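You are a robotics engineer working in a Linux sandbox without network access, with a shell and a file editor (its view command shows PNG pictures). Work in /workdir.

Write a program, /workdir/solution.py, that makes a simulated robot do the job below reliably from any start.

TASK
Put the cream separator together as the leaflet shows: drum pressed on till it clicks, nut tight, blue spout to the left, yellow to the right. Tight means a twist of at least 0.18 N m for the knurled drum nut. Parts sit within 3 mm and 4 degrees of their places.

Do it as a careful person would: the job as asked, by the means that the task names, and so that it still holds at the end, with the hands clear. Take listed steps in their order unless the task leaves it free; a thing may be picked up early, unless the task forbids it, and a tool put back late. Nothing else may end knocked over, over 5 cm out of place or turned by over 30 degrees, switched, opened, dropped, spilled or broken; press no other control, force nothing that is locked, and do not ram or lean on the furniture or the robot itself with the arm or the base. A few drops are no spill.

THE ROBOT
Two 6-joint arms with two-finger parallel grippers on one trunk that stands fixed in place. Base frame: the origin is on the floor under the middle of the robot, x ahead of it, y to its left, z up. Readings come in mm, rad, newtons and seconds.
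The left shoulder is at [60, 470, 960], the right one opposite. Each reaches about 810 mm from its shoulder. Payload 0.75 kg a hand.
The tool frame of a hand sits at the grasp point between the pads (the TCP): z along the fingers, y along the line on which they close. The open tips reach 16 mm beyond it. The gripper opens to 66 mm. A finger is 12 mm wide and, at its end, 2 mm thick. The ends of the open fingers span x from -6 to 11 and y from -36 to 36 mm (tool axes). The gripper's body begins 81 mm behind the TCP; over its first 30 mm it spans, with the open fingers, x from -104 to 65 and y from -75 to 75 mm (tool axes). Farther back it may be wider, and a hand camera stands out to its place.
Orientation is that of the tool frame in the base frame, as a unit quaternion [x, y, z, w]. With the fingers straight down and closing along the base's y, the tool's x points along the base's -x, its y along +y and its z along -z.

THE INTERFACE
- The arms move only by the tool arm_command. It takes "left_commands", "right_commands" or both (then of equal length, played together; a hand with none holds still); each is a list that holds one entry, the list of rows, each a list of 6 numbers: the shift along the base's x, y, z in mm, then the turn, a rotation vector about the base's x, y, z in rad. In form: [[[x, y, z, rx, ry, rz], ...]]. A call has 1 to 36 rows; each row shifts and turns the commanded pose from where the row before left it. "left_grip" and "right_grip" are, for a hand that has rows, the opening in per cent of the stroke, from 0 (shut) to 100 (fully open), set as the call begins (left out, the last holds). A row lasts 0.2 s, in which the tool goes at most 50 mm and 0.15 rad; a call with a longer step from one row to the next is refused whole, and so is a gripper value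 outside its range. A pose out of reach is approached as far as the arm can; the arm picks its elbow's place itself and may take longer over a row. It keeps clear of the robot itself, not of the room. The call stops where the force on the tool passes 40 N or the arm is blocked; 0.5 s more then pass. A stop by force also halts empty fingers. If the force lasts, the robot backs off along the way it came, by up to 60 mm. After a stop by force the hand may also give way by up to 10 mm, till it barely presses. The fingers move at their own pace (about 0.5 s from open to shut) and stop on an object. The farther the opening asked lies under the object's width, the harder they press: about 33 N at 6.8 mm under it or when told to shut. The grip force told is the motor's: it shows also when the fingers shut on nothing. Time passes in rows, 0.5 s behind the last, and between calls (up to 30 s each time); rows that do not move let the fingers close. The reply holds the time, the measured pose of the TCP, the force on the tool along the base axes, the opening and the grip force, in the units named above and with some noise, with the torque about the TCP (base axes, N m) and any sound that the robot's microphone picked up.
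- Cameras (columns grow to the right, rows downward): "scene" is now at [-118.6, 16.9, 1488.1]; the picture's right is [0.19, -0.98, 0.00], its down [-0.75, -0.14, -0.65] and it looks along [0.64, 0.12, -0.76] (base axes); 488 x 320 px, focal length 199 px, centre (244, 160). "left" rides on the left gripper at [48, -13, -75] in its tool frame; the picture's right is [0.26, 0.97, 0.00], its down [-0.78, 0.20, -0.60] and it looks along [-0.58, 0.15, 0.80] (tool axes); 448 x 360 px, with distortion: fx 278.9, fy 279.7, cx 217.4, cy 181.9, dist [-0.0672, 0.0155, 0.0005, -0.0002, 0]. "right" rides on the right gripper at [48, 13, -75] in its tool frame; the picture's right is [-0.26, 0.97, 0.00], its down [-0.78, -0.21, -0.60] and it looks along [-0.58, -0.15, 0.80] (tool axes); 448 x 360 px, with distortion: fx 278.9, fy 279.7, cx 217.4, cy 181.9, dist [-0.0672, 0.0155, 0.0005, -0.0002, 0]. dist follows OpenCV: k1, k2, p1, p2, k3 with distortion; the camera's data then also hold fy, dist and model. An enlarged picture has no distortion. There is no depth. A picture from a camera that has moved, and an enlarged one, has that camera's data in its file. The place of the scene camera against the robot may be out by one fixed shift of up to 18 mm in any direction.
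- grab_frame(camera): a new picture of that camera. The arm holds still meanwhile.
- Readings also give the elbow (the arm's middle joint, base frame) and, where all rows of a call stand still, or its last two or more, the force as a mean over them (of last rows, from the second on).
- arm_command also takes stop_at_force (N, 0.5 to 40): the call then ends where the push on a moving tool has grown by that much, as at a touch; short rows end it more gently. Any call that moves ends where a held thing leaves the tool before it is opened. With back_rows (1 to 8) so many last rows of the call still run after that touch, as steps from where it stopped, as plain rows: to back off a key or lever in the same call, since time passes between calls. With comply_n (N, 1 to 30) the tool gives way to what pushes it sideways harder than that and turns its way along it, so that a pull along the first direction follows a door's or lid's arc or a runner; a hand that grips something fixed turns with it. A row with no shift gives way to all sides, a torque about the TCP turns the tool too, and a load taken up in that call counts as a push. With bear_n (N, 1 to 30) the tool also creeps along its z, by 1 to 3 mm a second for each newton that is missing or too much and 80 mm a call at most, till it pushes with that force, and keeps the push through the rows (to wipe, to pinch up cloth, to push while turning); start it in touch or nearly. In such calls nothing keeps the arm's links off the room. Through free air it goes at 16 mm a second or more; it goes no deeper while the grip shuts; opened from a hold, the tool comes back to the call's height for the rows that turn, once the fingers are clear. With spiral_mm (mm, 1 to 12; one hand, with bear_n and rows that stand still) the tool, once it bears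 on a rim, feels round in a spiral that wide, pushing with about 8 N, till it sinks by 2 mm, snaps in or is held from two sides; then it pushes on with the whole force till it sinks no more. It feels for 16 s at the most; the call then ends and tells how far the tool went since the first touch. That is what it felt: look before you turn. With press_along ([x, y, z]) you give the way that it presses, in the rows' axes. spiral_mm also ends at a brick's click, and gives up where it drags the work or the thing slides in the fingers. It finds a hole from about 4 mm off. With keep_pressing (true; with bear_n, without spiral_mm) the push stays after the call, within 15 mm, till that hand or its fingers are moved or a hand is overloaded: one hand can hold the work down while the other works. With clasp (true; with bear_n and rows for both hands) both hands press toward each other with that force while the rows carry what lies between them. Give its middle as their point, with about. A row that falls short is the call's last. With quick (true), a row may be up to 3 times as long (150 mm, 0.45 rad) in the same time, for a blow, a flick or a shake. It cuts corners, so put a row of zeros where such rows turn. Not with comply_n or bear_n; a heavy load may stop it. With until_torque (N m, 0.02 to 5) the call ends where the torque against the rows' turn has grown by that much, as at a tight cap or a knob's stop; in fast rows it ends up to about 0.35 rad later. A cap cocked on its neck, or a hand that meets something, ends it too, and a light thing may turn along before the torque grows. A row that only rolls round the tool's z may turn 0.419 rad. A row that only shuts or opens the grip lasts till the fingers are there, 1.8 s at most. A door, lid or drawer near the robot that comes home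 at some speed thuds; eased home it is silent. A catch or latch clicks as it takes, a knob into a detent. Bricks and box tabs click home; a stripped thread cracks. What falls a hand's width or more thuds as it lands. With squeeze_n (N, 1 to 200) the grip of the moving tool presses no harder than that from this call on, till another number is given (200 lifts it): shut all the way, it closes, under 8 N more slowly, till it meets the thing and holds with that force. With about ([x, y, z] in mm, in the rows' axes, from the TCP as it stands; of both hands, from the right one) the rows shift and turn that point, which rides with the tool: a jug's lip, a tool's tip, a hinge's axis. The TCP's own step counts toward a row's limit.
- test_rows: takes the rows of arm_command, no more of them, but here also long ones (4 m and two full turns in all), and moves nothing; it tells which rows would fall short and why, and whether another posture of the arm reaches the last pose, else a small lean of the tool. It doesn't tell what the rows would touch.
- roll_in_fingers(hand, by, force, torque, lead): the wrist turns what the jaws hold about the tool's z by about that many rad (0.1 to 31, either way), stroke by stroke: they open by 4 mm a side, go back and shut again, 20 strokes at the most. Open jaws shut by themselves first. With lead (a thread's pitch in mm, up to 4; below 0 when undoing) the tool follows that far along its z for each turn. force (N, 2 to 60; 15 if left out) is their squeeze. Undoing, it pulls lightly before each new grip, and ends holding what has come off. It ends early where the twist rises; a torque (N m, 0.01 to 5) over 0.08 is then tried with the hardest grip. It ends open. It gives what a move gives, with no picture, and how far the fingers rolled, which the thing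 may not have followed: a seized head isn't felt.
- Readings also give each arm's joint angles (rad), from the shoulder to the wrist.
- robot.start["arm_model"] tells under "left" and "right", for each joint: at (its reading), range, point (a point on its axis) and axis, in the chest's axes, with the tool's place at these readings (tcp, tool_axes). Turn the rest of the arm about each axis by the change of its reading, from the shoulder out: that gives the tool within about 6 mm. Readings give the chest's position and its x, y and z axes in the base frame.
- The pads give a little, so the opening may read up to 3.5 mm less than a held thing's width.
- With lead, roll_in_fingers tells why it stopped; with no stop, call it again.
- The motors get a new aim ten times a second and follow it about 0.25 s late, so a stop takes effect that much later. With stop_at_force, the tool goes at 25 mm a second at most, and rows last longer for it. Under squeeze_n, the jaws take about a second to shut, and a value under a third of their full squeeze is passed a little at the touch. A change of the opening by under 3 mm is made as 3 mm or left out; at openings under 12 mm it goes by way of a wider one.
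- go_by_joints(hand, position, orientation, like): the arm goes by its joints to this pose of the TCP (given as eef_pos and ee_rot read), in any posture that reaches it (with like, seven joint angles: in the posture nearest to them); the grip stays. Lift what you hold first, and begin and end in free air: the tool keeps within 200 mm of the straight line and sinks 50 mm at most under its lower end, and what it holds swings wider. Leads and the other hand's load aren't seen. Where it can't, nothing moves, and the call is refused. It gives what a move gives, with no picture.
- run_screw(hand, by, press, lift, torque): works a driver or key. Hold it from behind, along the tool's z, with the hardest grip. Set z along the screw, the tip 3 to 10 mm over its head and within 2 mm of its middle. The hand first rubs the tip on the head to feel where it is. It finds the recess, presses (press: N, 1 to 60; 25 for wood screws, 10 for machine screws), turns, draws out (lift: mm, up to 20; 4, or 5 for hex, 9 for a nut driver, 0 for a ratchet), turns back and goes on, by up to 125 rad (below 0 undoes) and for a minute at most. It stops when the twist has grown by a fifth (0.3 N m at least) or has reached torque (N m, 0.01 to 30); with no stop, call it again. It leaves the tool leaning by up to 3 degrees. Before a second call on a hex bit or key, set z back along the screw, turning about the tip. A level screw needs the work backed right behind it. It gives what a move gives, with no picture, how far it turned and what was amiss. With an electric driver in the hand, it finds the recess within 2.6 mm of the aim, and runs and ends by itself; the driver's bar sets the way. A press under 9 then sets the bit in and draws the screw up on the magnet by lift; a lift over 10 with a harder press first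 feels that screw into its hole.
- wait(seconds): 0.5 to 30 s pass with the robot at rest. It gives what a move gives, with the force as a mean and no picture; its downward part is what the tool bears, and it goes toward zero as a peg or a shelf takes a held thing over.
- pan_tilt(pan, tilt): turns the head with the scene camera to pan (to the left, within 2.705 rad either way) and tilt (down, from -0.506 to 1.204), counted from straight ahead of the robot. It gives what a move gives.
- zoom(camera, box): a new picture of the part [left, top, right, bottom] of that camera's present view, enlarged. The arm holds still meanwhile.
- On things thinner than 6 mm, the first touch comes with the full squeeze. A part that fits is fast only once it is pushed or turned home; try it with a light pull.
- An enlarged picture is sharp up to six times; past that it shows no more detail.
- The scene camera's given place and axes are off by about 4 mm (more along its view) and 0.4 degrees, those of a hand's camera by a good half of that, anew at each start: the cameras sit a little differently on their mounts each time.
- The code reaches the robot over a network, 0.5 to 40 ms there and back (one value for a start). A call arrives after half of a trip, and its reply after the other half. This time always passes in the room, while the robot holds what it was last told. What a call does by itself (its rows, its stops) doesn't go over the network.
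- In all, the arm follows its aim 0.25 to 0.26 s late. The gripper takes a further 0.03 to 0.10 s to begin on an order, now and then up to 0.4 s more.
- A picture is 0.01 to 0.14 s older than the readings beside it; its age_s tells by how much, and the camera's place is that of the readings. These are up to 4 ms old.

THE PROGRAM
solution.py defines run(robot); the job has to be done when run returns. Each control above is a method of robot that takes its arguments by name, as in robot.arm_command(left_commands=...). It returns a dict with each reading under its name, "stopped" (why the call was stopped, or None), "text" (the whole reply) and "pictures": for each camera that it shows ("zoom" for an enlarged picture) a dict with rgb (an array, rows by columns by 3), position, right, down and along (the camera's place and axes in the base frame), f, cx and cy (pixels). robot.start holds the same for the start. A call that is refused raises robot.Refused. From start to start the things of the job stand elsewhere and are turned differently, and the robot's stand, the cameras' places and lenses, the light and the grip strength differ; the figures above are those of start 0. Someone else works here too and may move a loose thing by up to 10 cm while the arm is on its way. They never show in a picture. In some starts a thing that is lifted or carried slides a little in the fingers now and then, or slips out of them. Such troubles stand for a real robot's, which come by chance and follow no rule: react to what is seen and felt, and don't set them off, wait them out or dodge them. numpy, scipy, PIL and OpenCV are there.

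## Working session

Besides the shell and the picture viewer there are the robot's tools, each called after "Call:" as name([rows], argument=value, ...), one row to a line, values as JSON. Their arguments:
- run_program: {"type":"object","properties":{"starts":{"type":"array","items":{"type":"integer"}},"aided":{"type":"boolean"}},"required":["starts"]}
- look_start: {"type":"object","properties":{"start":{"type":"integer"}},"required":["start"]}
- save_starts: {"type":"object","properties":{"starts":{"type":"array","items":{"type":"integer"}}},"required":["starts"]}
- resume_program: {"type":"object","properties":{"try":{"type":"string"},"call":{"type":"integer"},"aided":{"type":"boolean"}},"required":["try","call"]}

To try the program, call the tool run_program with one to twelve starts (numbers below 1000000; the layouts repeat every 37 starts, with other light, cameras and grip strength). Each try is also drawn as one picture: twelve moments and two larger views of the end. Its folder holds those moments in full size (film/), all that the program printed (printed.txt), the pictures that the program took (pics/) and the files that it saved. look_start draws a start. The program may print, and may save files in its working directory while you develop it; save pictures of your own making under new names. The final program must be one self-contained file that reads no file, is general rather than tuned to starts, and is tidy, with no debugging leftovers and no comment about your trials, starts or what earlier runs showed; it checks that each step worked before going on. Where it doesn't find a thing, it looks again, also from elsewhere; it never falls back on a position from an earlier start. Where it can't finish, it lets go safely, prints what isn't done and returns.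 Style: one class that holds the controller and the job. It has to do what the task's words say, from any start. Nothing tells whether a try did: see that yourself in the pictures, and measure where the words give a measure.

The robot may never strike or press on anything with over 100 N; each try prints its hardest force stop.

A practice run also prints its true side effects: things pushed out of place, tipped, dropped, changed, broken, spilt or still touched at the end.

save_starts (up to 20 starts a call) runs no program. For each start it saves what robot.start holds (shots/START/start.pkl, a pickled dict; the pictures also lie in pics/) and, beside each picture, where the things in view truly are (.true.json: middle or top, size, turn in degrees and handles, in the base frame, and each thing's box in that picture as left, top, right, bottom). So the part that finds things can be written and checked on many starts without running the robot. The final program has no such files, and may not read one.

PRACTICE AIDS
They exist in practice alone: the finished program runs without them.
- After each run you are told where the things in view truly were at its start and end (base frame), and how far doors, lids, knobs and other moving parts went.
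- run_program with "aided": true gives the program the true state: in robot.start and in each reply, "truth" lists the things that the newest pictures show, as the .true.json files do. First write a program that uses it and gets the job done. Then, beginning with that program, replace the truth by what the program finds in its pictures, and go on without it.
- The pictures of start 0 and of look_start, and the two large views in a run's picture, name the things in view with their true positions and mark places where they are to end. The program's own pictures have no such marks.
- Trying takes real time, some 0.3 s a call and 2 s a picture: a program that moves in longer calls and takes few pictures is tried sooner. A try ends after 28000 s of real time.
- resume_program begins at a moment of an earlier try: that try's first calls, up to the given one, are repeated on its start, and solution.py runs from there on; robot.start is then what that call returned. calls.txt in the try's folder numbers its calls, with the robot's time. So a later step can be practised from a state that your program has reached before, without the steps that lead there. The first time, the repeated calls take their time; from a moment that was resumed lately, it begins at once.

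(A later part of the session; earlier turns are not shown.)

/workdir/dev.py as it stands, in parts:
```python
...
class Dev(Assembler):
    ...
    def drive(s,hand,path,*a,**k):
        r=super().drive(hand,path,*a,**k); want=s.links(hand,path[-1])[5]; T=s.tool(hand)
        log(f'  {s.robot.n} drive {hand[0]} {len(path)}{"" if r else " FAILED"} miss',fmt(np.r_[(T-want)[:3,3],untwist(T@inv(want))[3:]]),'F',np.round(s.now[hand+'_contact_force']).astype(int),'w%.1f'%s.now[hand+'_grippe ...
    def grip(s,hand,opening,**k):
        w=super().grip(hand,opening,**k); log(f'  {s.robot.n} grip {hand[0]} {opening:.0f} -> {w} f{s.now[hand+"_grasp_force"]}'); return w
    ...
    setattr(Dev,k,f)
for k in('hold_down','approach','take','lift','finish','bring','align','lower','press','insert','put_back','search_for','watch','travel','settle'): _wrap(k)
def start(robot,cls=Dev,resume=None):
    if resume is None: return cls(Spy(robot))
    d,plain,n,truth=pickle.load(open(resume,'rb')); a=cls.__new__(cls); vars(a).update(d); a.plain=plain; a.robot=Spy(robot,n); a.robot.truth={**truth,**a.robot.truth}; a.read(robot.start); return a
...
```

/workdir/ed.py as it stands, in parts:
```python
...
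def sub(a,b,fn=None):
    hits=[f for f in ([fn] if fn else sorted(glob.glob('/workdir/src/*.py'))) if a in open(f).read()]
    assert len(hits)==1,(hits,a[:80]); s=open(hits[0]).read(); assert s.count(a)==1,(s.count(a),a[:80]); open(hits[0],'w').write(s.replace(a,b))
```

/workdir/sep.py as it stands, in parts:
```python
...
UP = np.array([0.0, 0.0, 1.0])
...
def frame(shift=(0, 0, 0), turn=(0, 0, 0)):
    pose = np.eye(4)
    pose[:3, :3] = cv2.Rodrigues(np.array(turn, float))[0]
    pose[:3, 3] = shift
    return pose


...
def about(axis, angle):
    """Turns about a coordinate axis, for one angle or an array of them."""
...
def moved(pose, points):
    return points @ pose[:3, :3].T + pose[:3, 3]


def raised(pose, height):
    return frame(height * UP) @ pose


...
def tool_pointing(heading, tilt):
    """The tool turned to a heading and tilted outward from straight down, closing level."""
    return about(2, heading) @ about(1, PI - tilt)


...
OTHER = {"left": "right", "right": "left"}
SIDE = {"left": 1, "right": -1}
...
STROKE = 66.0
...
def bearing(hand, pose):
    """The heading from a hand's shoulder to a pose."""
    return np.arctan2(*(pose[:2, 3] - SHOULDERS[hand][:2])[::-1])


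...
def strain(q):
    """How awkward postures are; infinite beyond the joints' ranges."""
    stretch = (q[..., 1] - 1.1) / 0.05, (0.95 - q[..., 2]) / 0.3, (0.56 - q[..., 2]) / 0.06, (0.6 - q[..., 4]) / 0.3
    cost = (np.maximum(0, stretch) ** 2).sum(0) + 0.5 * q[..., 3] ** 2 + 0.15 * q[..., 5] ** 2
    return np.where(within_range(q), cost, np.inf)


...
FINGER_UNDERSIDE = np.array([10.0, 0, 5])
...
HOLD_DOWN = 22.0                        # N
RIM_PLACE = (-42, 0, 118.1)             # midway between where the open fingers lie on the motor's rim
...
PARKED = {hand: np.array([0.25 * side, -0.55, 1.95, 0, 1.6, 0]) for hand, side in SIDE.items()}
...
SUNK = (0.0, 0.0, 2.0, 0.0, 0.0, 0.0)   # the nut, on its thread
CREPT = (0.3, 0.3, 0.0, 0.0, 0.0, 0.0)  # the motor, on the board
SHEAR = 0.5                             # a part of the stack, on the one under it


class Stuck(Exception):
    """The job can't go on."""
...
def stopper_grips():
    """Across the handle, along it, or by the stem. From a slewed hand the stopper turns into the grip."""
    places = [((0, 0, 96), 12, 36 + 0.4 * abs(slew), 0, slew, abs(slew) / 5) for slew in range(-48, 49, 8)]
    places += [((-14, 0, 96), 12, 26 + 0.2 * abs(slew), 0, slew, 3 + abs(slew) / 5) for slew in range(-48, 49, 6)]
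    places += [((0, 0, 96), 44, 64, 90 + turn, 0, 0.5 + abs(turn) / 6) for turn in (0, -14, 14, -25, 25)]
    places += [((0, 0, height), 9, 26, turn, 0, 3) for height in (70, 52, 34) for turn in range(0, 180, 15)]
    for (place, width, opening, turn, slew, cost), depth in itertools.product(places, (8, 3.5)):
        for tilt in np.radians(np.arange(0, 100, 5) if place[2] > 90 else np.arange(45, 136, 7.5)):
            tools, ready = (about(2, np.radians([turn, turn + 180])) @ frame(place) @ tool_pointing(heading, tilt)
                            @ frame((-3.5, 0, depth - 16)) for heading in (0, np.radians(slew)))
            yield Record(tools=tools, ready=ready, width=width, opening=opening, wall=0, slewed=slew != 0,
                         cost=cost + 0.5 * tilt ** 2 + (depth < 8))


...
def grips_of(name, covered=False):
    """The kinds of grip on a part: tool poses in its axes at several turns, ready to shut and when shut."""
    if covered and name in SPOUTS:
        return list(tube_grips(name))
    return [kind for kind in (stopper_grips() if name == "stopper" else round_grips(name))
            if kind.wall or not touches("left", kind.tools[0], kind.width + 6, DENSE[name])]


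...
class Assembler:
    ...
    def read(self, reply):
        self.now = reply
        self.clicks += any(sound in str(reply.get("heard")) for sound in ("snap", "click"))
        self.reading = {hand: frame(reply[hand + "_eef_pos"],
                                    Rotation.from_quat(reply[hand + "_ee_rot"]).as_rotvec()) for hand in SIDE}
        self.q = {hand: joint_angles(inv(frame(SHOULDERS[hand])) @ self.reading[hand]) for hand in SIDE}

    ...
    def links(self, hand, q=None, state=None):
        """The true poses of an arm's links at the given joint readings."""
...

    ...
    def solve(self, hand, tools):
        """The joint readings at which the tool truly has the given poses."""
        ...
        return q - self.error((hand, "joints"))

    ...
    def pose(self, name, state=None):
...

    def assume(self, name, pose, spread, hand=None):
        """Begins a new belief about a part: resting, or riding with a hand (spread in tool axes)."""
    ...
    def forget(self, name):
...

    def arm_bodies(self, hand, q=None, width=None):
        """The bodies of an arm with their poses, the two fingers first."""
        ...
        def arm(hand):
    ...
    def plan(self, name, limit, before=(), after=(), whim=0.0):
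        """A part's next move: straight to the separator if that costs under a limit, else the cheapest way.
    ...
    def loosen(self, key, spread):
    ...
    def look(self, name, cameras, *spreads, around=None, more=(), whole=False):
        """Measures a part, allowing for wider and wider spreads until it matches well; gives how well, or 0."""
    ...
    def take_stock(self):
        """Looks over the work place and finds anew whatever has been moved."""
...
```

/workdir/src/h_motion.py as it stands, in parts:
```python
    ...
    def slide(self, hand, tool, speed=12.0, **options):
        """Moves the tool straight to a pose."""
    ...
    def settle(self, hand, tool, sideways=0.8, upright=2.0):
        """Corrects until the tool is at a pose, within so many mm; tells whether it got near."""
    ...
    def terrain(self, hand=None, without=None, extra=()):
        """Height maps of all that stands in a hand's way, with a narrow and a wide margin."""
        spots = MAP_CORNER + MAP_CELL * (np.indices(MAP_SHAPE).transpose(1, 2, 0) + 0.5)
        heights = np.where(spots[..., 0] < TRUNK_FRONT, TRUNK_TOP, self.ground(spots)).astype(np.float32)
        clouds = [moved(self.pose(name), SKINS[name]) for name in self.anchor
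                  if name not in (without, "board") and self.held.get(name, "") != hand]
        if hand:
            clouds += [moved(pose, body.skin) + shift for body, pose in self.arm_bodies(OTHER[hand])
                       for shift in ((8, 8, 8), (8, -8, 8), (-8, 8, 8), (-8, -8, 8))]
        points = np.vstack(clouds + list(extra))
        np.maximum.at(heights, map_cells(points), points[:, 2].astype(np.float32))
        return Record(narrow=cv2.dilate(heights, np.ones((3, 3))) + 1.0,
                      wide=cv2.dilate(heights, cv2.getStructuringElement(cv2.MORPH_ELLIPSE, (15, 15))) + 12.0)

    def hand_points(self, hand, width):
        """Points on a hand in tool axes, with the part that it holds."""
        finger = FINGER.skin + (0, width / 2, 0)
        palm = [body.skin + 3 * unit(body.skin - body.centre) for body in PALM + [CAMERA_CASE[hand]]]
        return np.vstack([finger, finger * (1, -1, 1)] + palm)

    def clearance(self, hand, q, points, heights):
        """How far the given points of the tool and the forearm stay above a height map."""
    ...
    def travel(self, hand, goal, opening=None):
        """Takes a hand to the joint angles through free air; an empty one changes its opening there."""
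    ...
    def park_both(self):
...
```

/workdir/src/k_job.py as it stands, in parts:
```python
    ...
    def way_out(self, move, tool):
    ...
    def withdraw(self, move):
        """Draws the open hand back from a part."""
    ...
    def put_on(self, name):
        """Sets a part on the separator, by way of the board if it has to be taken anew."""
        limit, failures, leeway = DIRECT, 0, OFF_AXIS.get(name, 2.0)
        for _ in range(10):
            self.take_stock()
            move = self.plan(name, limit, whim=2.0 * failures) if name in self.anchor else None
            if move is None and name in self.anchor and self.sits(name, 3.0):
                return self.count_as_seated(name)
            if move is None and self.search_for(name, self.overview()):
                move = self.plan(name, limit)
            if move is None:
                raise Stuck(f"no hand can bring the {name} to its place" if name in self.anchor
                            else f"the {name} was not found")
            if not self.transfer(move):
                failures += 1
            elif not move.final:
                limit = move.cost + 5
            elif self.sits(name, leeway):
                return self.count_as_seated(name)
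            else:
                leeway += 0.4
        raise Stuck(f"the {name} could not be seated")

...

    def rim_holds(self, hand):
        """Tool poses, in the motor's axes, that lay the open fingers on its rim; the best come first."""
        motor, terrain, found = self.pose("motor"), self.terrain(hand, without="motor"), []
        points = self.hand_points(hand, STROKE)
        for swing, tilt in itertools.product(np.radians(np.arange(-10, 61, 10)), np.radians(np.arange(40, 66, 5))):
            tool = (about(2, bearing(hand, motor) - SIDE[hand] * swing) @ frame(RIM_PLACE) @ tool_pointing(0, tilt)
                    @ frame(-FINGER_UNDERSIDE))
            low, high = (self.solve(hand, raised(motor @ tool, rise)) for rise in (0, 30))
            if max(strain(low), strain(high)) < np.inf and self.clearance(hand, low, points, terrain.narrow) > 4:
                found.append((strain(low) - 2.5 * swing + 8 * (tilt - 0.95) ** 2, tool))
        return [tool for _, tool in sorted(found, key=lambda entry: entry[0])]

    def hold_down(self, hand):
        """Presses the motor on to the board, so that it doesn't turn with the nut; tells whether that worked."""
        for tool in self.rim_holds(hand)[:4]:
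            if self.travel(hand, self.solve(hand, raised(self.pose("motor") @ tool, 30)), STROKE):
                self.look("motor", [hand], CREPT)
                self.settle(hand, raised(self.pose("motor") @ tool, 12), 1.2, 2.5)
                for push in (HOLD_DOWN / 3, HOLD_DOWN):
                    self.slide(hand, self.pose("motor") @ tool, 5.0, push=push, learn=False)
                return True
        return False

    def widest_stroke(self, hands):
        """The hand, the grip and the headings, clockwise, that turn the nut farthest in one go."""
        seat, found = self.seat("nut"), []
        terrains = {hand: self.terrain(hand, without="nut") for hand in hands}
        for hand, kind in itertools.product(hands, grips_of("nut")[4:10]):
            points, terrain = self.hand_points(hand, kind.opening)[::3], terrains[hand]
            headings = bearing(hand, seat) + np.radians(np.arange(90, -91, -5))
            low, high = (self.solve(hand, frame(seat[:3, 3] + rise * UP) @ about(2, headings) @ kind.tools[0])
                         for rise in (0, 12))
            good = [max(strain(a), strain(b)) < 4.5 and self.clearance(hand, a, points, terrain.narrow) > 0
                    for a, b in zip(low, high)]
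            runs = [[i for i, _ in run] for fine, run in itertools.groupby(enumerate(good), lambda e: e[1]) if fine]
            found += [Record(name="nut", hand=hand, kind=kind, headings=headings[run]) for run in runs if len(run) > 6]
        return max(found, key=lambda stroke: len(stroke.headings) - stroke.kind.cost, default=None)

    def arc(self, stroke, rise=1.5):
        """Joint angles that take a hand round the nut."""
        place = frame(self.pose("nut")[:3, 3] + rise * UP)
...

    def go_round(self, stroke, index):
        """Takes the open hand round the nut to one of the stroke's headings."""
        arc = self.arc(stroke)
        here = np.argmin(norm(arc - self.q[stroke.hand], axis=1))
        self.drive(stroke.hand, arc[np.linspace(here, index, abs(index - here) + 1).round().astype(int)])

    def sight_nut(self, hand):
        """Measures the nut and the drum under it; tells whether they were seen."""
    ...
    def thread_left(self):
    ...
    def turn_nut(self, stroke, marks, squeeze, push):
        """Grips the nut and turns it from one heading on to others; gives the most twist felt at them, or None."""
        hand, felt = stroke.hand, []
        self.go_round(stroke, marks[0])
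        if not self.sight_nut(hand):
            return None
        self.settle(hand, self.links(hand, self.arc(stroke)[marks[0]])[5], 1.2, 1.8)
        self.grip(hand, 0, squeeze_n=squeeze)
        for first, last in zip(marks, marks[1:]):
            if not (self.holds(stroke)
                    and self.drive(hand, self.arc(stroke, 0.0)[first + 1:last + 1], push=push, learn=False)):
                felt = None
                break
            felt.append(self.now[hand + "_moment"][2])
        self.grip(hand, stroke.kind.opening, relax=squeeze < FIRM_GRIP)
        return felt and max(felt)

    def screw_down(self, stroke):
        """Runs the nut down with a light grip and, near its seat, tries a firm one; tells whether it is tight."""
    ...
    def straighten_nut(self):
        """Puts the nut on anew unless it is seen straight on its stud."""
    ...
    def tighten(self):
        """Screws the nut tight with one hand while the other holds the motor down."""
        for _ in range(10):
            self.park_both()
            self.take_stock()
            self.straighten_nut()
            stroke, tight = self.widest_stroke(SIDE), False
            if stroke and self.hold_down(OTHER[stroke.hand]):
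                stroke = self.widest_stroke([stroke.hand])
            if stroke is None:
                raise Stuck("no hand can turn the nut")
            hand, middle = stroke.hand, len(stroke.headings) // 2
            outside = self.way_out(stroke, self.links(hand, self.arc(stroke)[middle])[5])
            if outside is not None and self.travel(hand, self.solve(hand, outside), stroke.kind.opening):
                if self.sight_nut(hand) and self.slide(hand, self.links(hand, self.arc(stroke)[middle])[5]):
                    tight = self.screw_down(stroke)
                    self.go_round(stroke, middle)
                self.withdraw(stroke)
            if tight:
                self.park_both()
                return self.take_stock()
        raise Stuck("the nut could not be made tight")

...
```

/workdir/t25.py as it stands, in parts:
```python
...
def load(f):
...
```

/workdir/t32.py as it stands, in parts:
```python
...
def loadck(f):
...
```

```bash
cd /workdir && grep -B14 -A6 HEADING runs/045_start99/log.txt | cut -c1-170; ls runs/045_start99/pics | wc -l; ls runs/045_start99/pics | grep -E "^05[6-9]|^5[6-9]|^6[01]" | head -40; cat src/f_fit.py src/g_find.py
```

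```text
STROKE (range(4, 11, 2), 200, 2) 0.32 h163.0 rel 11 z926 motor [519.0, -130.0] -96 helper [-1  0  0] [-12.   37.  132.7]
  631 drive r 7 miss [0.1 0.5 -0.1|-0.1 -0.0 -0.1] F [-9 -2  0] w46.0 
 0632 match nut q0.59 R:mot43,cov49,nut59/72 (0.4 -0.8 162.9 tilt 0.3 -0.0) err[ 0.5 -0.8  0.9] tt0
  633 drive r 1 miss [-0.2 0.6 -0.4|0.1 0.1 0.1] F [-8 -1  1] w46.0 
  635 grip r 0 -> 27.0 f33.3
  636 drive r 2 miss [0.0 2.6 0.5|0.9 0.1 0.5] F [4 1 6] w26.8 {'push': 2, 'learn': False}
  637 drive r 2 miss [1.2 5.6 0.2|0.7 -0.2 0.5] F [10  5  4] w25.9 {'push': 2, 'learn': False}
  638 drive r 2 miss [3.1 5.9 0.0|0.5 -0.1 -0.0] F [13  9  2] w25.1 {'push': 2, 'learn': False}
  639 grip r 46 -> 46.1 f0.0
STROKE (range(4, 11, 2), 200, 2) 0.31 h162.9 rel 11 z926 motor [520.0, -132.0] -98 helper [ 0 -2  0] [-11.6  37.6 133.2]
  640 drive r 3 miss [-0.3 -0.6 -0.8|-0.0 -0.0 -0.3] F [-6 -2  1] w46.1 
  641 drive r 6 miss [1.2 1.3 -0.8|0.2 0.5 -0.0] F [ 6  2 -2] w46.1 
  642 drive l 6 miss [-0.8 -0.5 -3.4|-0.2 -0.0 0.1] F [4 0 2] w66.0 
  643 drive r 3 miss [-1.3 1.4 -0.0|0.7 0.3 0.3] F [2 1 3] w46.1 
HEADING -2.9
TRUE nut [ -0.   0. 162.] yaw -87.0 tilt 0 foot [162. 174.] motor [520.0, -132.0, 820.0] -98.0
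PLAN stopper left w9 tilt 23->68 final False cost 25.1 3.6s
PLAN stopper left w9 tilt 23->68 final False cost 25.0 3.6s
PLAN blue spout right w3 tilt 0->0 final True cost 0.6 0.1s
CHECKPOINT blu662 call 663
  664 grip r 22 -> 22.1 f0.0
1044
058_zoom.json
058_zoom.png
565_right.json
565_right.png
577_right.json
577_right.png
589_right.json
589_right.png
600_right.json
600_right.png
611_right.json
611_right.png
    # ------------------------------------------------------------ fitting shapes to pictures

    def sensitivity(self, pose_of, keys, state):
        """How a pose shifts and turns in the room with each entry of the state."""
        rates, back = np.zeros((6, len(state))), inv(pose_of(state))
        for key in keys:
            for i in range(self.slot[key].start, self.slot[key].stop):
                change = pose_of(state + 1e-6 * (np.arange(len(state)) == i)) @ back - np.eye(4)
                rates[:, i] = change[(0, 1, 2, 2, 0, 1), (3, 3, 3, 1, 2, 0)] / 1e-6
        return rates

    def views(self, pics, names, state):
        """One record for each body in each picture: its visible outline and what moves it there."""
        def arm(hand):
            return [(hand, kind) for kind in ARM_ERRORS] if hand in SIDE else []

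        found, part_rates = [], {}
        for pic in pics:
            camera, obstacles = self.camera(pic, state), self.obstacles(pic, state)
            camera_rates = self.sensitivity(lambda s: self.camera(pic, s), arm(pic.camera) or ["scene"], state)
            for name, body in ((name, body) for name in names for body in SHAPES[name]):
                pose = self.pose(name, state)
                points, tangents = visible_outline(pic, camera, [body], pose, obstacles)
                if len(points) < 8:
                    continue
                if name not in part_rates:
                    keys = [name] + arm(self.held.get(name)) + ["motor"] * (name in self.seated)
                    part_rates[name] = self.sensitivity(lambda s: self.pose(name, s), keys, state)
                scale = pic.focal[0] / np.median(norm(moved(pose, points) - camera[:3, 3], axis=1))
                found.append(Record(pic=pic, name=name, body=body, points=points, tangents=tangents, scale=scale,
                                    rates=part_rates[name] - camera_rates, quality=0.0))
        return found

    def traced(self, view, state):
        """A view's pixels and normals, and the pixels' rates with the part's shift and turn."""
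        pose = self.pose(view.name, state)
        points = moved(pose, view.points)
        pixels, normals, rates = trace(view.pic, self.camera(view.pic, state), points,
                                       view.tangents @ pose[:3, :3].T)
        return pixels, normals, np.concatenate([rates, np.cross(points[:, None], rates)], -1)

    def search(self, views, state):
        """Samples the state within its uncertainty for the one whose outlines lie best on edges."""
        values, vectors = np.linalg.eigh(self.cov)
        root = vectors * np.sqrt(values.clip(0))
        every, parts = 1 + sum(len(view.points) for view in views) // 300, []
        for view in views:
            pixels, normals, rates = (array[::every] for array in self.traced(view, state))
            parts.append((view.pic, pixels, normals, rates @ (view.rates @ root)))
        across = np.vstack([(normals[..., None] * rates).sum(1) for _, _, normals, rates in parts])
        _, sway, ways = np.linalg.svd(across / np.sqrt(len(across)), full_matrices=False)
        if sway[0] < 1.5:
            return state
        ways, sway = ways[sway > 0.4][:10], sway[sway > 0.4][:10]
        blur = 2 ** int(np.clip(np.log2(sway[0] / 2.5), 1, 3))
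        trials = self.random.normal(size=(int(np.clip(300 * np.prod(np.maximum(sway / blur, 1)), 600, 12000)),
                                          len(sway))) * 1.2
        trials[0] = 0
        while True:
            trials = trials.astype(np.float32)
            score = sum(agreement(pic, (rates @ ways.T).astype(np.float32) @ trials.T
                                  + pixels[..., None].astype(np.float32), normals, max(blur, 1.2))
                        for pic, pixels, normals, rates in parts) / len(across) - 0.004 * (trials ** 2).sum(1)
            best = trials[np.argsort(-score)[:25]]
            if blur < 1:
                return state + root @ ways.T @ best[0]
            spread = np.minimum(0.6 * blur / sway, 0.6)
            trials = np.vstack([best] + [best + spread * self.random.normal(size=best.shape) for _ in range(30)])
            blur /= 1.7

    def refine(self, views, state):
        """Pulls the outlines on to the nearest edges; gives the new state and what was learnt."""
        size = len(state)
        for reach in (3.5, 2.5, 2.0):
            rows = []
            for view in views:
                pixels, normals, rates = self.traced(view, state)
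                coarse = max(1.0, 0.4 * view.scale)
                gaps, clear = nearest_edges(view.pic, pixels, normals, reach * coarse)
                rows.append((view, (normals[..., None] * rates).sum(1), gaps, clear, coarse))
            start = state
            for _ in range(3):
                information, pull = np.zeros((size, size)), np.zeros(size)
                for view, rates, gaps, clear, coarse in rows:
                    rest = (gaps - rates @ (view.rates @ (state - start))) / coarse
                    view.quality = np.mean((clear > 0) * np.exp(-rest ** 2))
                    weights = (clear / (1 + (rest / (0.3 * reach)) ** 2) ** 2 * min(1, 30 / len(gaps))
                               / (0.3 ** 2 + (0.2 * view.scale) ** 2))
                    own = rates.T @ (rates * weights[:, None])
                    information += view.rates.T @ own @ view.rates
                    pull += view.rates.T @ (rates.T @ (weights * gaps) + own @ (view.rates @ (start - self.state)))
                state = self.state + np.linalg.solve(np.eye(size) + self.cov @ information, self.cov @ pull)
        return state, information

    def fit(self, pics, names):
        """Updates the belief from the parts that match their pictures; gives all the views."""
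        views = self.views(pics, names, self.state)
        if not views:
            return views
        state = self.search(views, self.state)
        if state is not self.state:
            views = self.views(pics, names, state)
        state, information = self.refine(views, state)
        good = [view for view in views if view.quality > MATCHED]
        if good:
            if len(good) < len(views):
                state, information = self.refine(good, state)
            cov = np.linalg.solve(np.eye(len(state)) + self.cov @ information, self.cov)
            self.state, self.cov = state, (cov + cov.T) / 2
        return views

    # ------------------------------------------------------------ finding things

    def ground(self, points, doubt=0.0):
        """The height of the board or the table under the points; within a doubt of the edge, the table's."""
        if "board" not in self.anchor:
            return np.full(points.shape[:-1], TABLE + BOARD_THICKNESS)
        on_board = (abs(points[..., :2] - self.pose("board")[:2, 3]) < BOARD_HALF - doubt).all(-1)
        return TABLE + BOARD_THICKNESS * on_board

    def resting(self, name, spot, attitude):
        """The pose of a part with its middle over a spot, lowered on to the ground."""
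        pose = frame((*(spot[:2] - moved(attitude, SHAPES[name][0].centre)[:2]), 0)) @ attitude
        points = moved(pose, SPARSE[name])
        return raised(pose, self.ground(spot) - moved(pose, SKINS[name])[:, 2].min()
                      if np.ptp(self.ground(points)) == 0 else (self.ground(points) - points[:, 2]).max())

    def sunk(self, name, state=None):
        """How deep a part would reach into the ground where it is believed to be."""
        points = moved(self.pose(name, state), DENSE[name])
        return (self.ground(points, 2.5) - points[:, 2]).max()

    def colour(self, pic, name, state):
        camera = self.camera(pic, state)
        points = moved(self.pose(name, state), DENSE[name][:600])
        points = points + unit(camera[:3, 3] - points)
        points = points[in_picture(pic, moved(inv(camera), points))]
        points = points[unhidden(points, camera[:3, 3], self.obstacles(pic, state))]
        if len(points) < 5:
            return None
        columns, rows = project(pic, moved(inv(camera), points)).round().astype(int).T
        red, green, blue = np.log(pic.rgb[rows, columns].mean(0) + 1)
        return np.array([(red + green + blue) / 3, red - blue, green - (red + blue) / 2])

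    def colour_match(self, pic, name, state):
        colour, board = (self.colour(pic, key, state) if key in self.anchor else None for key in (name, "board"))
        if colour is None or board is None:
            return 1.0
        return 1 / (1 + norm((colour - board - COLOURS[name]) / (0.7, 0.45, 0.18)) ** 4)

    def unexplained(self, pic):
        """The picture without the edges of the things that are known already."""
        to_camera, covered = inv(self.camera(pic)), np.zeros(pic.field.shape, np.uint8)
        bodies = [(body, self.pose(name)) for name in self.anchor if name != "board" for body in SHAPES[name]]
        for hand in SIDE:
            bodies += self.arm_bodies(hand)[:2 if hand == pic.camera else None]
        for body, pose in bodies:
            points = moved(to_camera @ pose, body.skin[::len(body.skin) // 1500 + 1])
            points = points[(points[:, 2] > 25) & (abs(points[:, :2]).max(1) < 1.3 * points[:, 2])]
            if len(points):
                cv2.fillConvexPoly(covered, cv2.convexHull(project(pic, points).round().astype(np.int32)), 1)
        field = pic.field * (cv2.dilate(covered, np.ones((5, 5))) == 0)
        return Record(**{**vars(pic), "field": field, "blurred": {}})

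    def proposals(self, pic, name, attitudes, low, high):
        """The likeliest resting poses of a part within a rectangle, best first."""
        pic, camera, found = self.unexplained(pic), self.camera(pic), []
        bodies = SHAPES[name][:1] if name in SPOUTS else SHAPES[name]
        counts = np.ceil((high - low) / 160).astype(int)
        cell = (high - low) / counts
        offsets = np.stack(np.meshgrid(*(np.arange(-c / 2, c / 2, 4) for c in cell), [0]), -1).reshape(-1, 3)
        for index, attitude in itertools.product(np.ndindex(*counts), attitudes):
            spot = np.r_[low + (np.array(index) + 0.5) * cell, 0]
            pose = frame(spot - moved(attitude, bodies[0].centre)) @ attitude
            pose = raised(pose, self.ground(spot) - moved(pose, SPARSE[name])[:, 2].min())
            points, tangents = visible_outline(pic, camera, bodies, pose, as_obstacles(bodies, pose), 7)
            if len(points) < 8:
                continue
            points = moved(pose, points)
            normals = trace(pic, camera, points, tangents @ pose[:3, :3].T)[1]
            shifts = offsets + np.outer(self.ground(spot + offsets) - self.ground(spot), UP)
            local = (moved(inv(camera), points).astype(np.float32)[:, None]
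                     + (shifts @ camera[:3, :3]).astype(np.float32))
            scores = agreement(pic, project(pic, local).transpose(0, 2, 1), normals, 2.5) / (len(points) + 10)
            for _ in range(2):
                best = scores.argmax()
                found.append((scores[best], spot + offsets[best], attitude))
                scores[norm(offsets - offsets[best], axis=1) < 25] = -1
        chosen = []
        for _, spot, attitude in sorted(found, key=lambda entry: -entry[0]):
            if len(chosen) < 10 and all(norm(spot - other) > 15 or abs(attitude - turned).max() > 0.5
                                        for other, turned in chosen):
                chosen.append((spot, attitude))
        return chosen

    def spout_turn(self, pics, name, pose):
        """The turn of a spout about its axis that lays its tube where the pictures show one."""
        def scores(trials):
            middle, total, count = trials[len(trials) // 2], 0.0, 10
            for pic, camera in zip(pics, cameras):
                points, tangents = visible_outline(pic, camera, SHAPES[name][1:], middle,
                                                   as_obstacles(SHAPES[name], middle), 3)
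                normals = trace(pic, camera, moved(middle, points), tangents @ middle[:3, :3].T)[1]
                pixels = np.stack([project(pic, moved(trial, points)) for trial in inv(camera) @ trials], -1)
                total, count = total + agreement(pic, pixels, normals, 2.5), count + len(points)
            return total / count

        cameras, turns = [self.camera(pic) for pic in pics], about(2, np.radians(np.arange(900) * 0.4))
        return turns[np.argmax([scores(trials) for trials in (pose @ turns).reshape(-1, 9, 4, 4)])]

    def guesses(self, pic, name, spot, attitude):
        """Poses near a proposal with their spreads: on the board, on the table, and across the board's edge."""
        pose = self.resting(name, spot, attitude)
        spin = 0.0 if name in ROUND and abs(attitude[2, 2]) > 0.99 else 0.1
        if name in SPOUTS:
            pose = pose @ self.spout_turn([pic], name, pose)
        if abs(attitude[2, 2]) < 0.99 and name in SEATS:
            return [(pose, UNSTEADY)]
        level = raised(pose, self.ground(spot) - moved(pose, SKINS[name])[:, 2].min())
        flat = (5, 5, 0.3, 0.003, 0.003, spin)
        if name not in SEATS:
            return [(level, flat)]
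        heights = moved(attitude, SKINS[name])[:, 2]
        foot = norm(SKINS[name][heights < heights.min() + 1, :2], axis=1).max()
        ray, found = moved(level, SHAPES[name][0].centre) - self.camera(pic)[:3, 3], []
        for floor in (TABLE, TABLE + BOARD_THICKNESS):
            shift = ray / ray[2] * (floor - self.ground(spot))
            away = (spot + shift - self.pose("board")[:3, 3])[:2]
            beyond = abs(away) - BOARD_HALF
            if beyond.max() > foot - 3 if floor == TABLE else beyond.max() < 3:
                found.append((frame(shift) @ level, flat))
        if -10 < beyond.max() < foot + 10 and foot > BOARD_THICKNESS:
            outward = np.r_[np.sign(away) * (beyond == beyond.max()), 0]
            slope = np.arctan(BOARD_THICKNESS / (foot + max(beyond.max(), 0)))
            tipped = frame(turn=slope * np.cross(UP, outward)) @ frame(turn=untwist(pose)[3:])
            found.append((self.resting(name, spot, tipped), (5, 5, 2, 0.08, 0.08, spin)))
        return found

    def askew(self, name):
        """Poses, with their spreads, in which a part may have come to lie across its seat."""
        middle = frame(SHAPES[name][0].centre)
        leans = [np.eye(4)] + [turn @ about(0, tilt) @ inv(turn) for tilt in ASKEW for turn in TURNS[::4]]
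        return [(self.rest(name) @ middle @ attitude @ inv(middle), UNSTEADY) for attitude in leans]

    def candidates(self, pic, name, ways, low, high):
        """Poses, with their spreads, in which a picture may show a part: in a rectangle, by groups of attitudes."""
        self.forget(name)
        return [guess for way in ways for proposal in self.proposals(pic, name, way, low, high)
                for guess in self.guesses(pic, name, *proposal)]

    def find(self, name, pics, candidates):
        """Takes the candidate pose for a part that the pictures bear out best, if any; gives the evidence."""
        self.forget(name)
        best, most = None, 0.0
        for pose, spread in candidates:
            self.assume(name, pose, spread)
            views = self.views(pics, [name], self.state)
            if views:
                state = self.search(views, self.state)
                views = self.views(pics, [name], state)
            if views:
                state, _ = self.refine(views, state)
                count = sum(len(view.points) for view in views)
                quality = (sum(view.quality * len(view.points) for view in views) / count
                           * self.colour_match(pics[0], name, state))
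                evidence = (quality - 0.35) * np.sqrt(count)
                if quality > 0.45 and evidence > max(most, 1.1) and self.sunk(name, state) < 6.5:
                    best, most = (self.pose(name, state), spread), evidence
            self.forget(name)
        if best:
            self.assume(name, best[0], np.array(best[1]) * 0.6)
            self.fit(pics, [name])
            pivot, rest = self.anchor[name]
            ray = self.camera(pics[0])[:3, 3] - pivot[:3, 3]
            self.anchor[name] = frame(ray / ray[2] * max(self.sunk(name) - 0.5, 0)) @ pivot, rest
        return most
```

```bash
cd /workdir && cat ed.py build.py && cat > e51.py <<'E'
from ed import sub
s=open('src/k_job.py').read()
i=s.index('    def rim_holds(self, hand):'); j=s.index('    def go_round(')
s=s[:i]+'''    def rim_holds(self, hand):
        """Ways to lay the open fingers on the motor's rim: the tool's pose in its axes, and the joint angles."""
        motor, terrain = self.pose("motor"), self.terrain(hand, without="motor")
        points = self.hand_points(hand, STROKE)
        for swing, tilt in itertools.product(np.radians(np.arange(-10, 61, 10)), np.radians(np.arange(45, 66, 5))):
            tool = (about(2, bearing(hand, motor) - SIDE[hand] * swing) @ frame(RIM_PLACE) @ tool_pointing(0, tilt)
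                    @ frame(-FINGER_UNDERSIDE))
            low, high = (self.solve(hand, raised(motor @ tool, rise)) for rise in (0, 30))
            if max(strain(low), strain(high)) < 3.5 and self.clearance(hand, low, points, terrain.narrow) > 4:
                yield tool, low

    def strokes(self, hand):
        """Grips and headings, clockwise, with which a hand can turn the nut while the other holds the motor down."""
        seat = self.seat("nut")
        headings = bearing(hand, seat) + np.radians(np.arange(90, -91, -5))
        spans = [slice(first, first + count) for count in range(7, 22) for first in range(len(headings) - count + 1)]
        for rim, q in self.rim_holds(OTHER[hand]):
            heights = self.terrain(hand, without="nut", extra=self.arm_points(OTHER[hand], q)).narrow
            for kind in grips_of("nut")[4:10]:
                points = self.hand_points(hand, kind.opening)[::3]
                low, high = (self.solve(hand, frame(seat[:3, 3] + rise * UP) @ about(2, headings) @ kind.tools[0])
                             for rise in (0, 12))
                steady = 1 - strain(low) / 12 - (np.maximum(0.88 - low[:, 2], 0) / 0.13) ** 2
                steady[[max(strain(a), strain(b)) > 4.5 or self.clearance(hand, a, points, heights) < 0
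                        for a, b in zip(low, high)]] = -np.inf
                span = max(spans, key=lambda span: steady[span].sum())
                if steady[span].sum() > -np.inf:
                    yield Record(name="nut", hand=hand, kind=kind, headings=headings[span], rim=rim,
                                 worth=steady[span].sum() - kind.cost - 1.5 * strain(q))

    def bear_down(self, stroke):
        """Presses the motor on to the board with the other hand, so that it doesn't turn with the nut."""
        for push in (HOLD_DOWN / 3, HOLD_DOWN):
            self.slide(OTHER[stroke.hand], self.pose("motor") @ stroke.rim, 5.0, push=push, learn=False)

    def take_positions(self, stroke):
        """Brings one hand on to the motor's rim and the other round the nut; tells whether they got there."""
        hand, helper = stroke.hand, OTHER[stroke.hand]
        if not self.travel(helper, self.solve(helper, raised(self.pose("motor") @ stroke.rim, 30)), STROKE):
            return False
        self.look("motor", [helper], CREPT)
        self.settle(helper, raised(self.pose("motor") @ stroke.rim, 12), 1.2, 2.5)
        self.bear_down(stroke)
        middle = len(stroke.headings) // 2
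        outside = self.way_out(stroke, self.links(hand, self.arc(stroke)[middle])[5])
        return (outside is not None and self.travel(hand, self.solve(hand, outside), stroke.kind.opening)
                and self.sight_nut(hand) and self.settle(hand, self.links(hand, self.arc(stroke)[middle])[5], 2.0, 3.0))

    def arc(self, stroke, rise=1.5):
        """Joint angles that take a hand round the nut; lower on it while there is room under it."""
        place = frame(self.pose("nut")[:3, 3] + (rise - np.clip(self.thread_left() / 2 - 0.5, 0, 2.5)) * UP)
        return self.solve(stroke.hand, place @ about(2, stroke.headings) @ stroke.kind.tools[0])

'''+s[j:]
open('src/k_job.py','w').write(s)
sub('''        self.drive(stroke.hand, arc[np.linspace(here, index, abs(index - here) + 1).round().astype(int)])
''','''        self.drive(stroke.hand, arc[np.linspace(here, index, abs(index - here) + 1).round().astype(int)], learn=False)
''')
sub('''        hand, felt = stroke.hand, []
        self.go_round(stroke, marks[0])
        if not self.sight_nut(hand):
            return None
        self.settle(hand, self.links(hand, self.arc(stroke)[marks[0]])[5], 1.2, 1.8)
        self.grip(hand, 0, squeeze_n=squeeze)
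''','''        hand, felt, trim = stroke.hand, [], self.trim[stroke.hand].copy()
        if self.now[OTHER[hand] + "_contact_force"][2] < HOLD_DOWN / 2:
            self.bear_down(stroke)
        self.go_round(stroke, marks[0])
        if not self.sight_nut(hand):
            return None
        self.settle(hand, self.links(hand, self.arc(stroke)[marks[0]])[5], 1.2, 1.8)
        self.grip(hand, 0, squeeze_n=squeeze)
        self.trim[hand] = trim      # what was learnt on the way back doesn't hold for the way on
''')
s=open('src/k_job.py').read()
i=s.index('        for _ in range(10):\n            self.park_both()\n            self.take_stock()\n            self.straighten_nut()'); j=s.index('        raise Stuck("the nut could not be made tight")')
s=s[:i]+'''        for attempt in range(14):
            self.park_both()
            self.take_stock()
            self.straighten_nut()
            stroke = max((stroke for hand in SIDE for stroke in self.strokes(hand)), default=None,
                         key=lambda stroke: stroke.worth + min(attempt, 4) * self.random.random())
            if stroke is None:
                raise Stuck("no hand can turn the nut")
            if self.take_positions(stroke):
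                tight = self.screw_down(stroke)
                self.go_round(stroke, len(stroke.headings) // 2)
                self.withdraw(stroke)
                if tight:
                    self.park_both()
                    self.loosen("motor", PUSHED)
                    return self.take_stock()
'''+s[j:]
open('src/k_job.py','w').write(s)
sub('''            clouds += [moved(pose, body.skin) + shift for body, pose in self.arm_bodies(OTHER[hand])
                       for shift in ((8, 8, 8), (8, -8, 8), (-8, 8, 8), (-8, -8, 8))]
''','''            clouds += self.arm_points(OTHER[hand])
''')
sub('''    def hand_points(self, hand, width):''','''    def arm_points(self, hand, q=None):
        """Clouds of points that lie round an arm."""
        return [moved(pose, body.skin) + shift for body, pose in self.arm_bodies(hand, q)
                for shift in ((8, 8, 8), (8, -8, 8), (-8, 8, 8), (-8, -8, 8))]

    def hand_points(self, hand, width):''')
sub('''CREPT = (0.3, 0.3, 0.0, 0.0, 0.0, 0.0)  # the motor, on the board
''','''CREPT = (0.3, 0.3, 0.0, 0.0, 0.0, 0.0)  # the motor, on the board
PUSHED = (3.0, 3.0, 0.0, 0.0, 0.0, 0.0)
''')
sub('for turn in (0, -14, 14, -25, 25)]','for turn in (0, -14, 14)]')
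E
PYTHONPATH=. python e51.py && python build.py && sed -i "s/for k in('hold_down',/for k in('take_positions','bear_down',/" dev.py && cat > t51.py <<'E'
from t25 import *
a=load('runs/045_start80/ov/0251.pkl'); a.state[:]=0; a.q={h:PARKED[h] for h in SIDE}
for n in list(a.anchor):
    if n not in ('motor','board','drum','cone','cover','nut'): a.forget(n)
for x,y in((465,-75),(515,-25),(515,25),(515,-75),(515,-125),(565,-25),(565,-75),(565,75),(565,-125),(615,-25),(630,-25)):
    a.assume('motor',frame((x,y,758)),np.zeros(6)); a.assume('board',frame((x-50,y,758)),np.zeros(6)); t=time.time()
    S=sorted((s for h in SIDE for s in a.strokes(h)),key=lambda s:-s.worth)
    for s in S[:2]:
        q=a.arc(s); o=OTHER[s.hand]; r=a.solve(o,a.pose('motor')@s.rim); sw=np.degrees(s.headings-bearing(s.hand,a.pose('motor')))
        print((x,y),'%.1f %s tilt %.0f sw %.0f..%.0f q2 %.2f %.2f q4 %.2f'%(s.worth,s.hand,np.degrees(np.arccos(-s.kind.tools[0][2,2])),sw[0],sw[-1],q[0,2],q[-1,2],q[:,4].min()),'helper tilt %.0f'%np.degrees(np.arccos(-s.rim[2,2])),r.round(2),len(S),'%.0fs'%(time.time()-t))
E
OMP_NUM_THREADS=1 python t51.py
```

```text
import glob
def sub(a,b,fn=None):
    hits=[f for f in ([fn] if fn else sorted(glob.glob('/workdir/src/*.py'))) if a in open(f).read()]
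    assert len(hits)==1,(hits,a[:80]); s=open(hits[0]).read(); assert s.count(a)==1,(s.count(a),a[:80]); open(hits[0],'w').write(s.replace(a,b))
import glob
def build():
    s=''.join(open(f).read() for f in sorted(glob.glob('/workdir/src/*.py')))
    open('/workdir/sep.py','w').write(s)
if __name__=='__main__': build()
(465, -75) 18.7 right tilt 30 sw 55..-45 q2 1.14 1.24 q4 0.75 helper tilt 60 [-0.64  0.97  0.92 -1.14  1.07  1.67] 222 3s
(465, -75) 18.5 right tilt 30 sw 65..-35 q2 1.02 1.32 q4 0.75 helper tilt 60 [-0.67  0.84  1.18 -1.25  0.84  1.73] 222 3s
(515, -25) 17.8 right tilt 45 sw 50..-50 q2 0.89 0.89 q4 0.46 helper tilt 60 [-0.53  0.94  0.98 -1.15  1.06  1.7 ] 228 3s
(515, -25) 17.5 right tilt 45 sw 50..-50 q2 0.89 0.89 q4 0.46 helper tilt 65 [-0.51  0.95  1.01 -1.27  1.07  1.8 ] 228 3s
(515, 25) 17.8 left tilt 45 sw 50..-50 q2 0.89 0.89 q4 0.46 helper tilt 60 [ 0.53  0.94  0.98  1.15  1.06 -1.7 ] 225 3s
(515, 25) 17.5 left tilt 45 sw 50..-50 q2 0.89 0.89 q4 0.46 helper tilt 65 [ 0.51  0.95  1.01  1.27  1.07 -1.8 ] 225 3s
(515, -75) 18.4 right tilt 38 sw 60..-40 q2 0.88 1.18 q4 0.61 helper tilt 60 [-0.63  0.95  0.95 -1.16  0.87  1.58] 185 2s
(515, -75) 18.0 right tilt 38 sw 60..-40 q2 0.88 1.18 q4 0.61 helper tilt 65 [-0.61  0.96  1.   -1.31  0.87  1.72] 185 2s
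(515, -125) 18.3 right tilt 38 sw 75..-25 q2 0.87 1.49 q4 0.55 helper tilt 60 [-0.73  1.01  0.85 -1.09  0.69  1.38] 110 2s
(515, -125) 18.0 right tilt 38 sw 75..-25 q2 0.87 1.49 q4 0.55 helper tilt 65 [-0.72  1.    0.92 -1.3   0.67  1.58] 110 2s
(565, -25) 13.9 right tilt 52 sw 45..-45 q2 0.78 0.78 q4 0.33 helper tilt 65 [-0.51  0.95  1.02 -1.32  0.87  1.74] 131 2s
(565, -25) 13.8 right tilt 52 sw 45..-40 q2 0.78 0.89 q4 0.33 helper tilt 60 [-0.53  0.94  0.97 -1.17  0.87  1.59] 131 2s
(565, -75) 14.7 right tilt 52 sw 55..-45 q2 0.84 1.06 q4 0.25 helper tilt 65 [-0.58  1.13  0.66 -1.18  0.92  1.51] 111 2s
(565, -75) 14.3 right tilt 52 sw 55..-35 q2 0.84 1.22 q4 0.25 helper tilt 65 [-0.62  0.97  0.97 -1.33  0.67  1.62] 111 2s
(565, 75) 14.7 left tilt 52 sw 45..-55 q2 1.07 0.84 q4 0.25 helper tilt 65 [ 0.58  1.13  0.66  1.18  0.92 -1.51] 110 2s
(565, 75) 13.8 left tilt 52 sw 30..-55 q2 1.28 0.84 q4 0.25 helper tilt 60 [ 0.63  0.98  0.9   1.12  0.68 -1.42] 110 2s
(565, -125) 13.2 right tilt 45 sw 65..-15 q2 0.77 1.45 q4 0.41 helper tilt 60 [-0.74  1.06  0.73 -0.9   0.53  1.07] 69 2s
(565, -125) 12.9 right tilt 45 sw 65..-15 q2 0.77 1.45 q4 0.41 helper tilt 65 [-0.73  1.04  0.83 -1.19  0.47  1.37] 69 2s
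(615, -25) 7.1 right tilt 52 sw 25..-25 q2 0.80 0.79 q4 0.46 helper tilt 65 [-0.53  0.97  0.97 -1.33  0.67  1.62] 47 2s
(615, -25) 6.8 right tilt 52 sw 25..-20 q2 0.80 0.87 q4 0.46 helper tilt 60 [-0.54  0.98  0.9  -1.11  0.68  1.41] 47 2s
(630, -25) 5.6 right tilt 60 sw 30..-20 q2 0.74 0.91 q4 0.26 helper tilt 65 [-0.52  1.02  0.86 -1.26  0.68  1.54] 33 2s
(630, -25) 4.8 right tilt 60 sw 30..-15 q2 0.74 0.97 q4 0.26 helper tilt 60 [-0.53  1.04  0.78 -1.05  0.71  1.33] 33 2s
```

```bash
cd /workdir && cat > t52.py <<'E'
from t32 import *
import re
def desc(a,m):
    if m is None: return 'None'
    rel=inv(m.tool); f=lambda T:np.degrees(np.arccos(-T[2,2]))
    return '%s w%d ang %.0f h%s tilt %.0f>%.0f final %s cost %.1f'%(m.hand[0],m.kind.width,np.degrees(np.arccos(min(1,abs(rel[1,0])))),moved(rel,np.array([0,0,96.])).round(),f(m.start@m.tool),f(m.goal@m.hold),m.final,m.cost)
for d in sys.argv[1:]:
    f=sorted(glob.glob(d+'/ck_dru*.pkl'))[0]; a=loadck(f); a.q={h:PARKED[h] for h in SIDE}
    stack=[moved(a.seat(n),DENSE[n]) for n in list(SEATS)[:-1]]
    late=a.plan('stopper',DIRECT,stack,stack); early=a.plan('stopper',0,(),stack)
    print(d[5:],(a.pose('stopper')-a.pose('motor'))[:2,3].round(),'late',desc(a,late),'| early',desc(a,early))
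E
OMP_NUM_THREADS=1 python t52.py runs/045_start85 runs/040_start48 runs/045_start88 runs/044_start88 runs/045_start78 runs/044_start84
```

```text
045_start85 [ 88. 114.] late l w12 ang 42 h[3. 0. 8.] tilt 50>50 final False cost 22.8 | early l w44 ang 0 h[4. 0. 8.] tilt 35>35 final False cost 11.9
040_start48 [ 86. 114.] late l w44 ang 14 h[ 4.  0. 13.] tilt 35>35 final False cost 16.9 | early l w44 ang 0 h[4. 0. 8.] tilt 35>35 final False cost 11.8
045_start88 [-166. -180.] late r w44 ang 0 h[ 4. -0.  8.] tilt 60>60 final True cost 3.0 | early r w12 ang 90 h[4. 0. 8.] tilt 0>0 final False cost 10.7
044_start88 [-115.  -57.] late r w44 ang 0 h[ 4. -0.  8.] tilt 60>60 final True cost 3.0 | early r w12 ang 90 h[4. 0. 8.] tilt 0>0 final False cost 10.7
045_start78 [130.  90.] late l w44 ang 14 h[4. 0. 8.] tilt 60>60 final True cost 5.2 | early l w44 ang 0 h[ 4. -0.  8.] tilt 45>45 final False cost 12.2
044_start84 [  65. -107.] late r w44 ang 14 h[ 4.  0. 12.] tilt 70>70 final True cost 7.9 | early r w12 ang 90 h[4. 0. 8.] tilt 15>15 final False cost 10.8
```

```bash
cd /workdir && for d in runs/045_*; do echo "$d $(grep -E '^TRUE (chamber)' $d/log.txt | tail -1 | sed 's/yaw.*//') $(grep -E '^TRUE (float)' $d/log.txt | tail -1| sed 's/yaw.*//') $(grep -c '^TRUE float' $d/log.txt)"; grep -E "^(EST|TRU )" $d/log.txt | tail -2 | cut -c1-200; done
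```

```text
runs/045_start74 TRUE chamber [  1.   2. 164.]  TRUE float [ -1.    1.  179.5]  1
EST blu[0.2 0.3]-179.9 yel[0.1 0.8]0.0 cha[-0.3 -0.3] flo[-0.8  0.1] bow[-0.2 -0.6] sto[-0.4 -0.5]89.1
TRU blu[0. 1.]-180/886 yel[0. 1.]0/912 cha[0. 0.]159/943 flo[-1.  0.]97/949 bow[0. 0.]-60/1000 sto[0. 0.]-91/1018 motor [565.0, 26.0] -90.0
runs/045_start76 TRUE chamber [ -1.  -1. 164.]  TRUE float [ -1.    1.  179.5]  1
EST blu[-0.5 -0.8]179.7 yel[ 0.2 -0.9]0.2 cha[0.9 0. ] flo[0.8 1.5] bow[0.6 0.5] sto[1.1 1. ]89.9
TRU blu[-1.  0.]180/886 yel[ 0. -1.]0/912 cha[0. 0.]14/943 flo[0. 2.]-87/949 bow[0. 0.]-24/1000 sto[0. 1.]-90/1018 motor [518.0, -27.0] -90.0
runs/045_start78 TRUE chamber [ -1.   0. 164.]  TRUE float [ -2.   -0.  179.5]  1
EST blu[-0.1  0.2]179.9 yel[-0.2  0.2]0.8 cha[-0.9 -0.9] flo[-2.5 -0.4] bow[-1.1 -0.6] sto[-1.2 -0.4]92.4
TRU blu[0. 1.]180/886 yel[0. 0.]1/912 cha[-1. -1.]-90/943 flo[-3. -2.]58/949 bow[-1. -1.]-21/1000 sto[-2. -1.]-87/1018 motor [514.0, -25.0] -90.0
runs/045_start80   0
runs/045_start81 TRUE chamber [ -1.  -0. 164.]  TRUE float [ -0.   -1.  179.5]  2
EST blu[-0.1 -0.7]179.7 yel[-0.7 -0.9]0.2 cha[-0.9 -1.5] flo[ 0.4 -2. ] bow[-0.3 -0.8] sto[ 0.1 -0.2]89.9
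TRU blu[-1.  0.]180/886 yel[-1. -1.]0/912 cha[-2. -1.]63/943 flo[-1. -2.]47/949 bow[-1. -1.]-120/1000 sto[-1.  0.]-90/1018 motor [567.0, -126.0] -90.0
runs/045_start82 TRUE chamber [ -1.  -0. 164.]  TRUE float [ -1.    0.  179.5]  2
EST blu[-0.3 -1. ]-179.8 yel[ 0.3 -1.1]-0.9 cha[0.5 0.3] flo[ 0.8 -0.4] bow[1.2 0.3] sto[1.4 0.5]90.0
TRU blu[-1.  1.]-180/886 yel[-1. -1.]-1/912 cha[0. 1.]126/943 flo[0. 0.]-169/949 bow[0. 1.]-21/1000 sto[0. 1.]-91/1018 motor [516.0, -26.0] -90.0
runs/045_start85 TRUE chamber [  1.   0. 164.]  TRUE float [  0.    0.  179.5]  3
runs/045_start86 TRUE chamber [ -1.  -1. 164.]  TRUE float [ -1.    1.  179.5]  1
EST blu[ 0.  -0.6]179.6 yel[-0.7 -1.3]0.6 cha[-0.6 -1.8] flo[0.2 0.7] bow[-0.3 -0.6] sto[ 0.1 -1.2]89.2
TRU blu[0. 0.]180/886 yel[-1. -1.]1/912 cha[-1. -1.]-130/943 flo[0. 0.]-146/949 bow[-1. -1.]-30/1000 sto[-1. -1.]89/1018 motor [516.0, -26.0] -90.0
runs/045_start87 TRUE chamber [  0.   1. 164.]  TRUE float [  0.    0.  179.5]  1
EST blu[0.5 0. ]179.1 yel[1.1 0.4]-1.0 cha[1.5 0.2] flo[2.2 0.4] bow[1.4 0.2] sto[ 1.4 -0.1]88.0
TRU blu[1. 0.]179/886 yel[0. 0.]-1/912 cha[1. 0.]-130/943 flo[ 1. -1.]-156/949 bow[1. 0.]15/1000 sto[1. 0.]-92/1018 motor [516.0, -26.0] -90.0
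runs/045_start88 TRUE chamber [ -1.   0. 164.]  TRUE float [  0.    0.  179.5]  1
EST blu[0.  0.2]179.7 yel[0.  0.4]0.1 cha[-0.8  0.9] flo[-1.4  0.2] bow[-0.4  1.6] sto[0.7 0.9]90.3
TRU blu[0. 1.]180/886 yel[-1.  1.]0/912 cha[-2.  1.]-91/943 flo[-3.  0.]-109/949 bow[-1.  2.]170/1000 sto[-2.  2.]-90/1018 motor [515.0, -26.0] -90.0
runs/045_start89 TRUE chamber [ -1.  -0. 164.]  TRUE float [ -3.    0.  179.5]  2
EST blu[-0.1 -0.3]179.9 yel[-0.2 -0.5]0.7 cha[-0.3  0.6] flo[-0.9  1.2] bow[ 0.7 -0.1] sto[ 0.2 -0.1]-90.3
TRU blu[-1.  0.]-180/886 yel[ 0. -1.]1/912 cha[-1.  0.]107/943 flo[-2.  1.]-161/949 bow[0. 0.]-35/1000 sto[-1. -1.]90/1018 motor [516.0, -26.0] -90.0
runs/045_start99 TRUE chamber [  0.   1. 164.]  TRUE float [  0.   -1.  179.5]  1
EST blu[-0.4 -0.1]177.9 yel[-1.3 -0.6]-1.4 cha[-0.3 -0.6] flo[ 1.7 -1.5] bow[0.9 0.1] sto[ 0.8 -0. ]88.2
TRU blu[1. 1.]178/886 yel[-2.  0.]-1/912 cha[-1.  0.]-121/943 flo[ 0. -2.]112/949 bow[0. 0.]-119/1000 sto[-1.  0.]88/1018 motor [520.0, -132.0] -98.0
```

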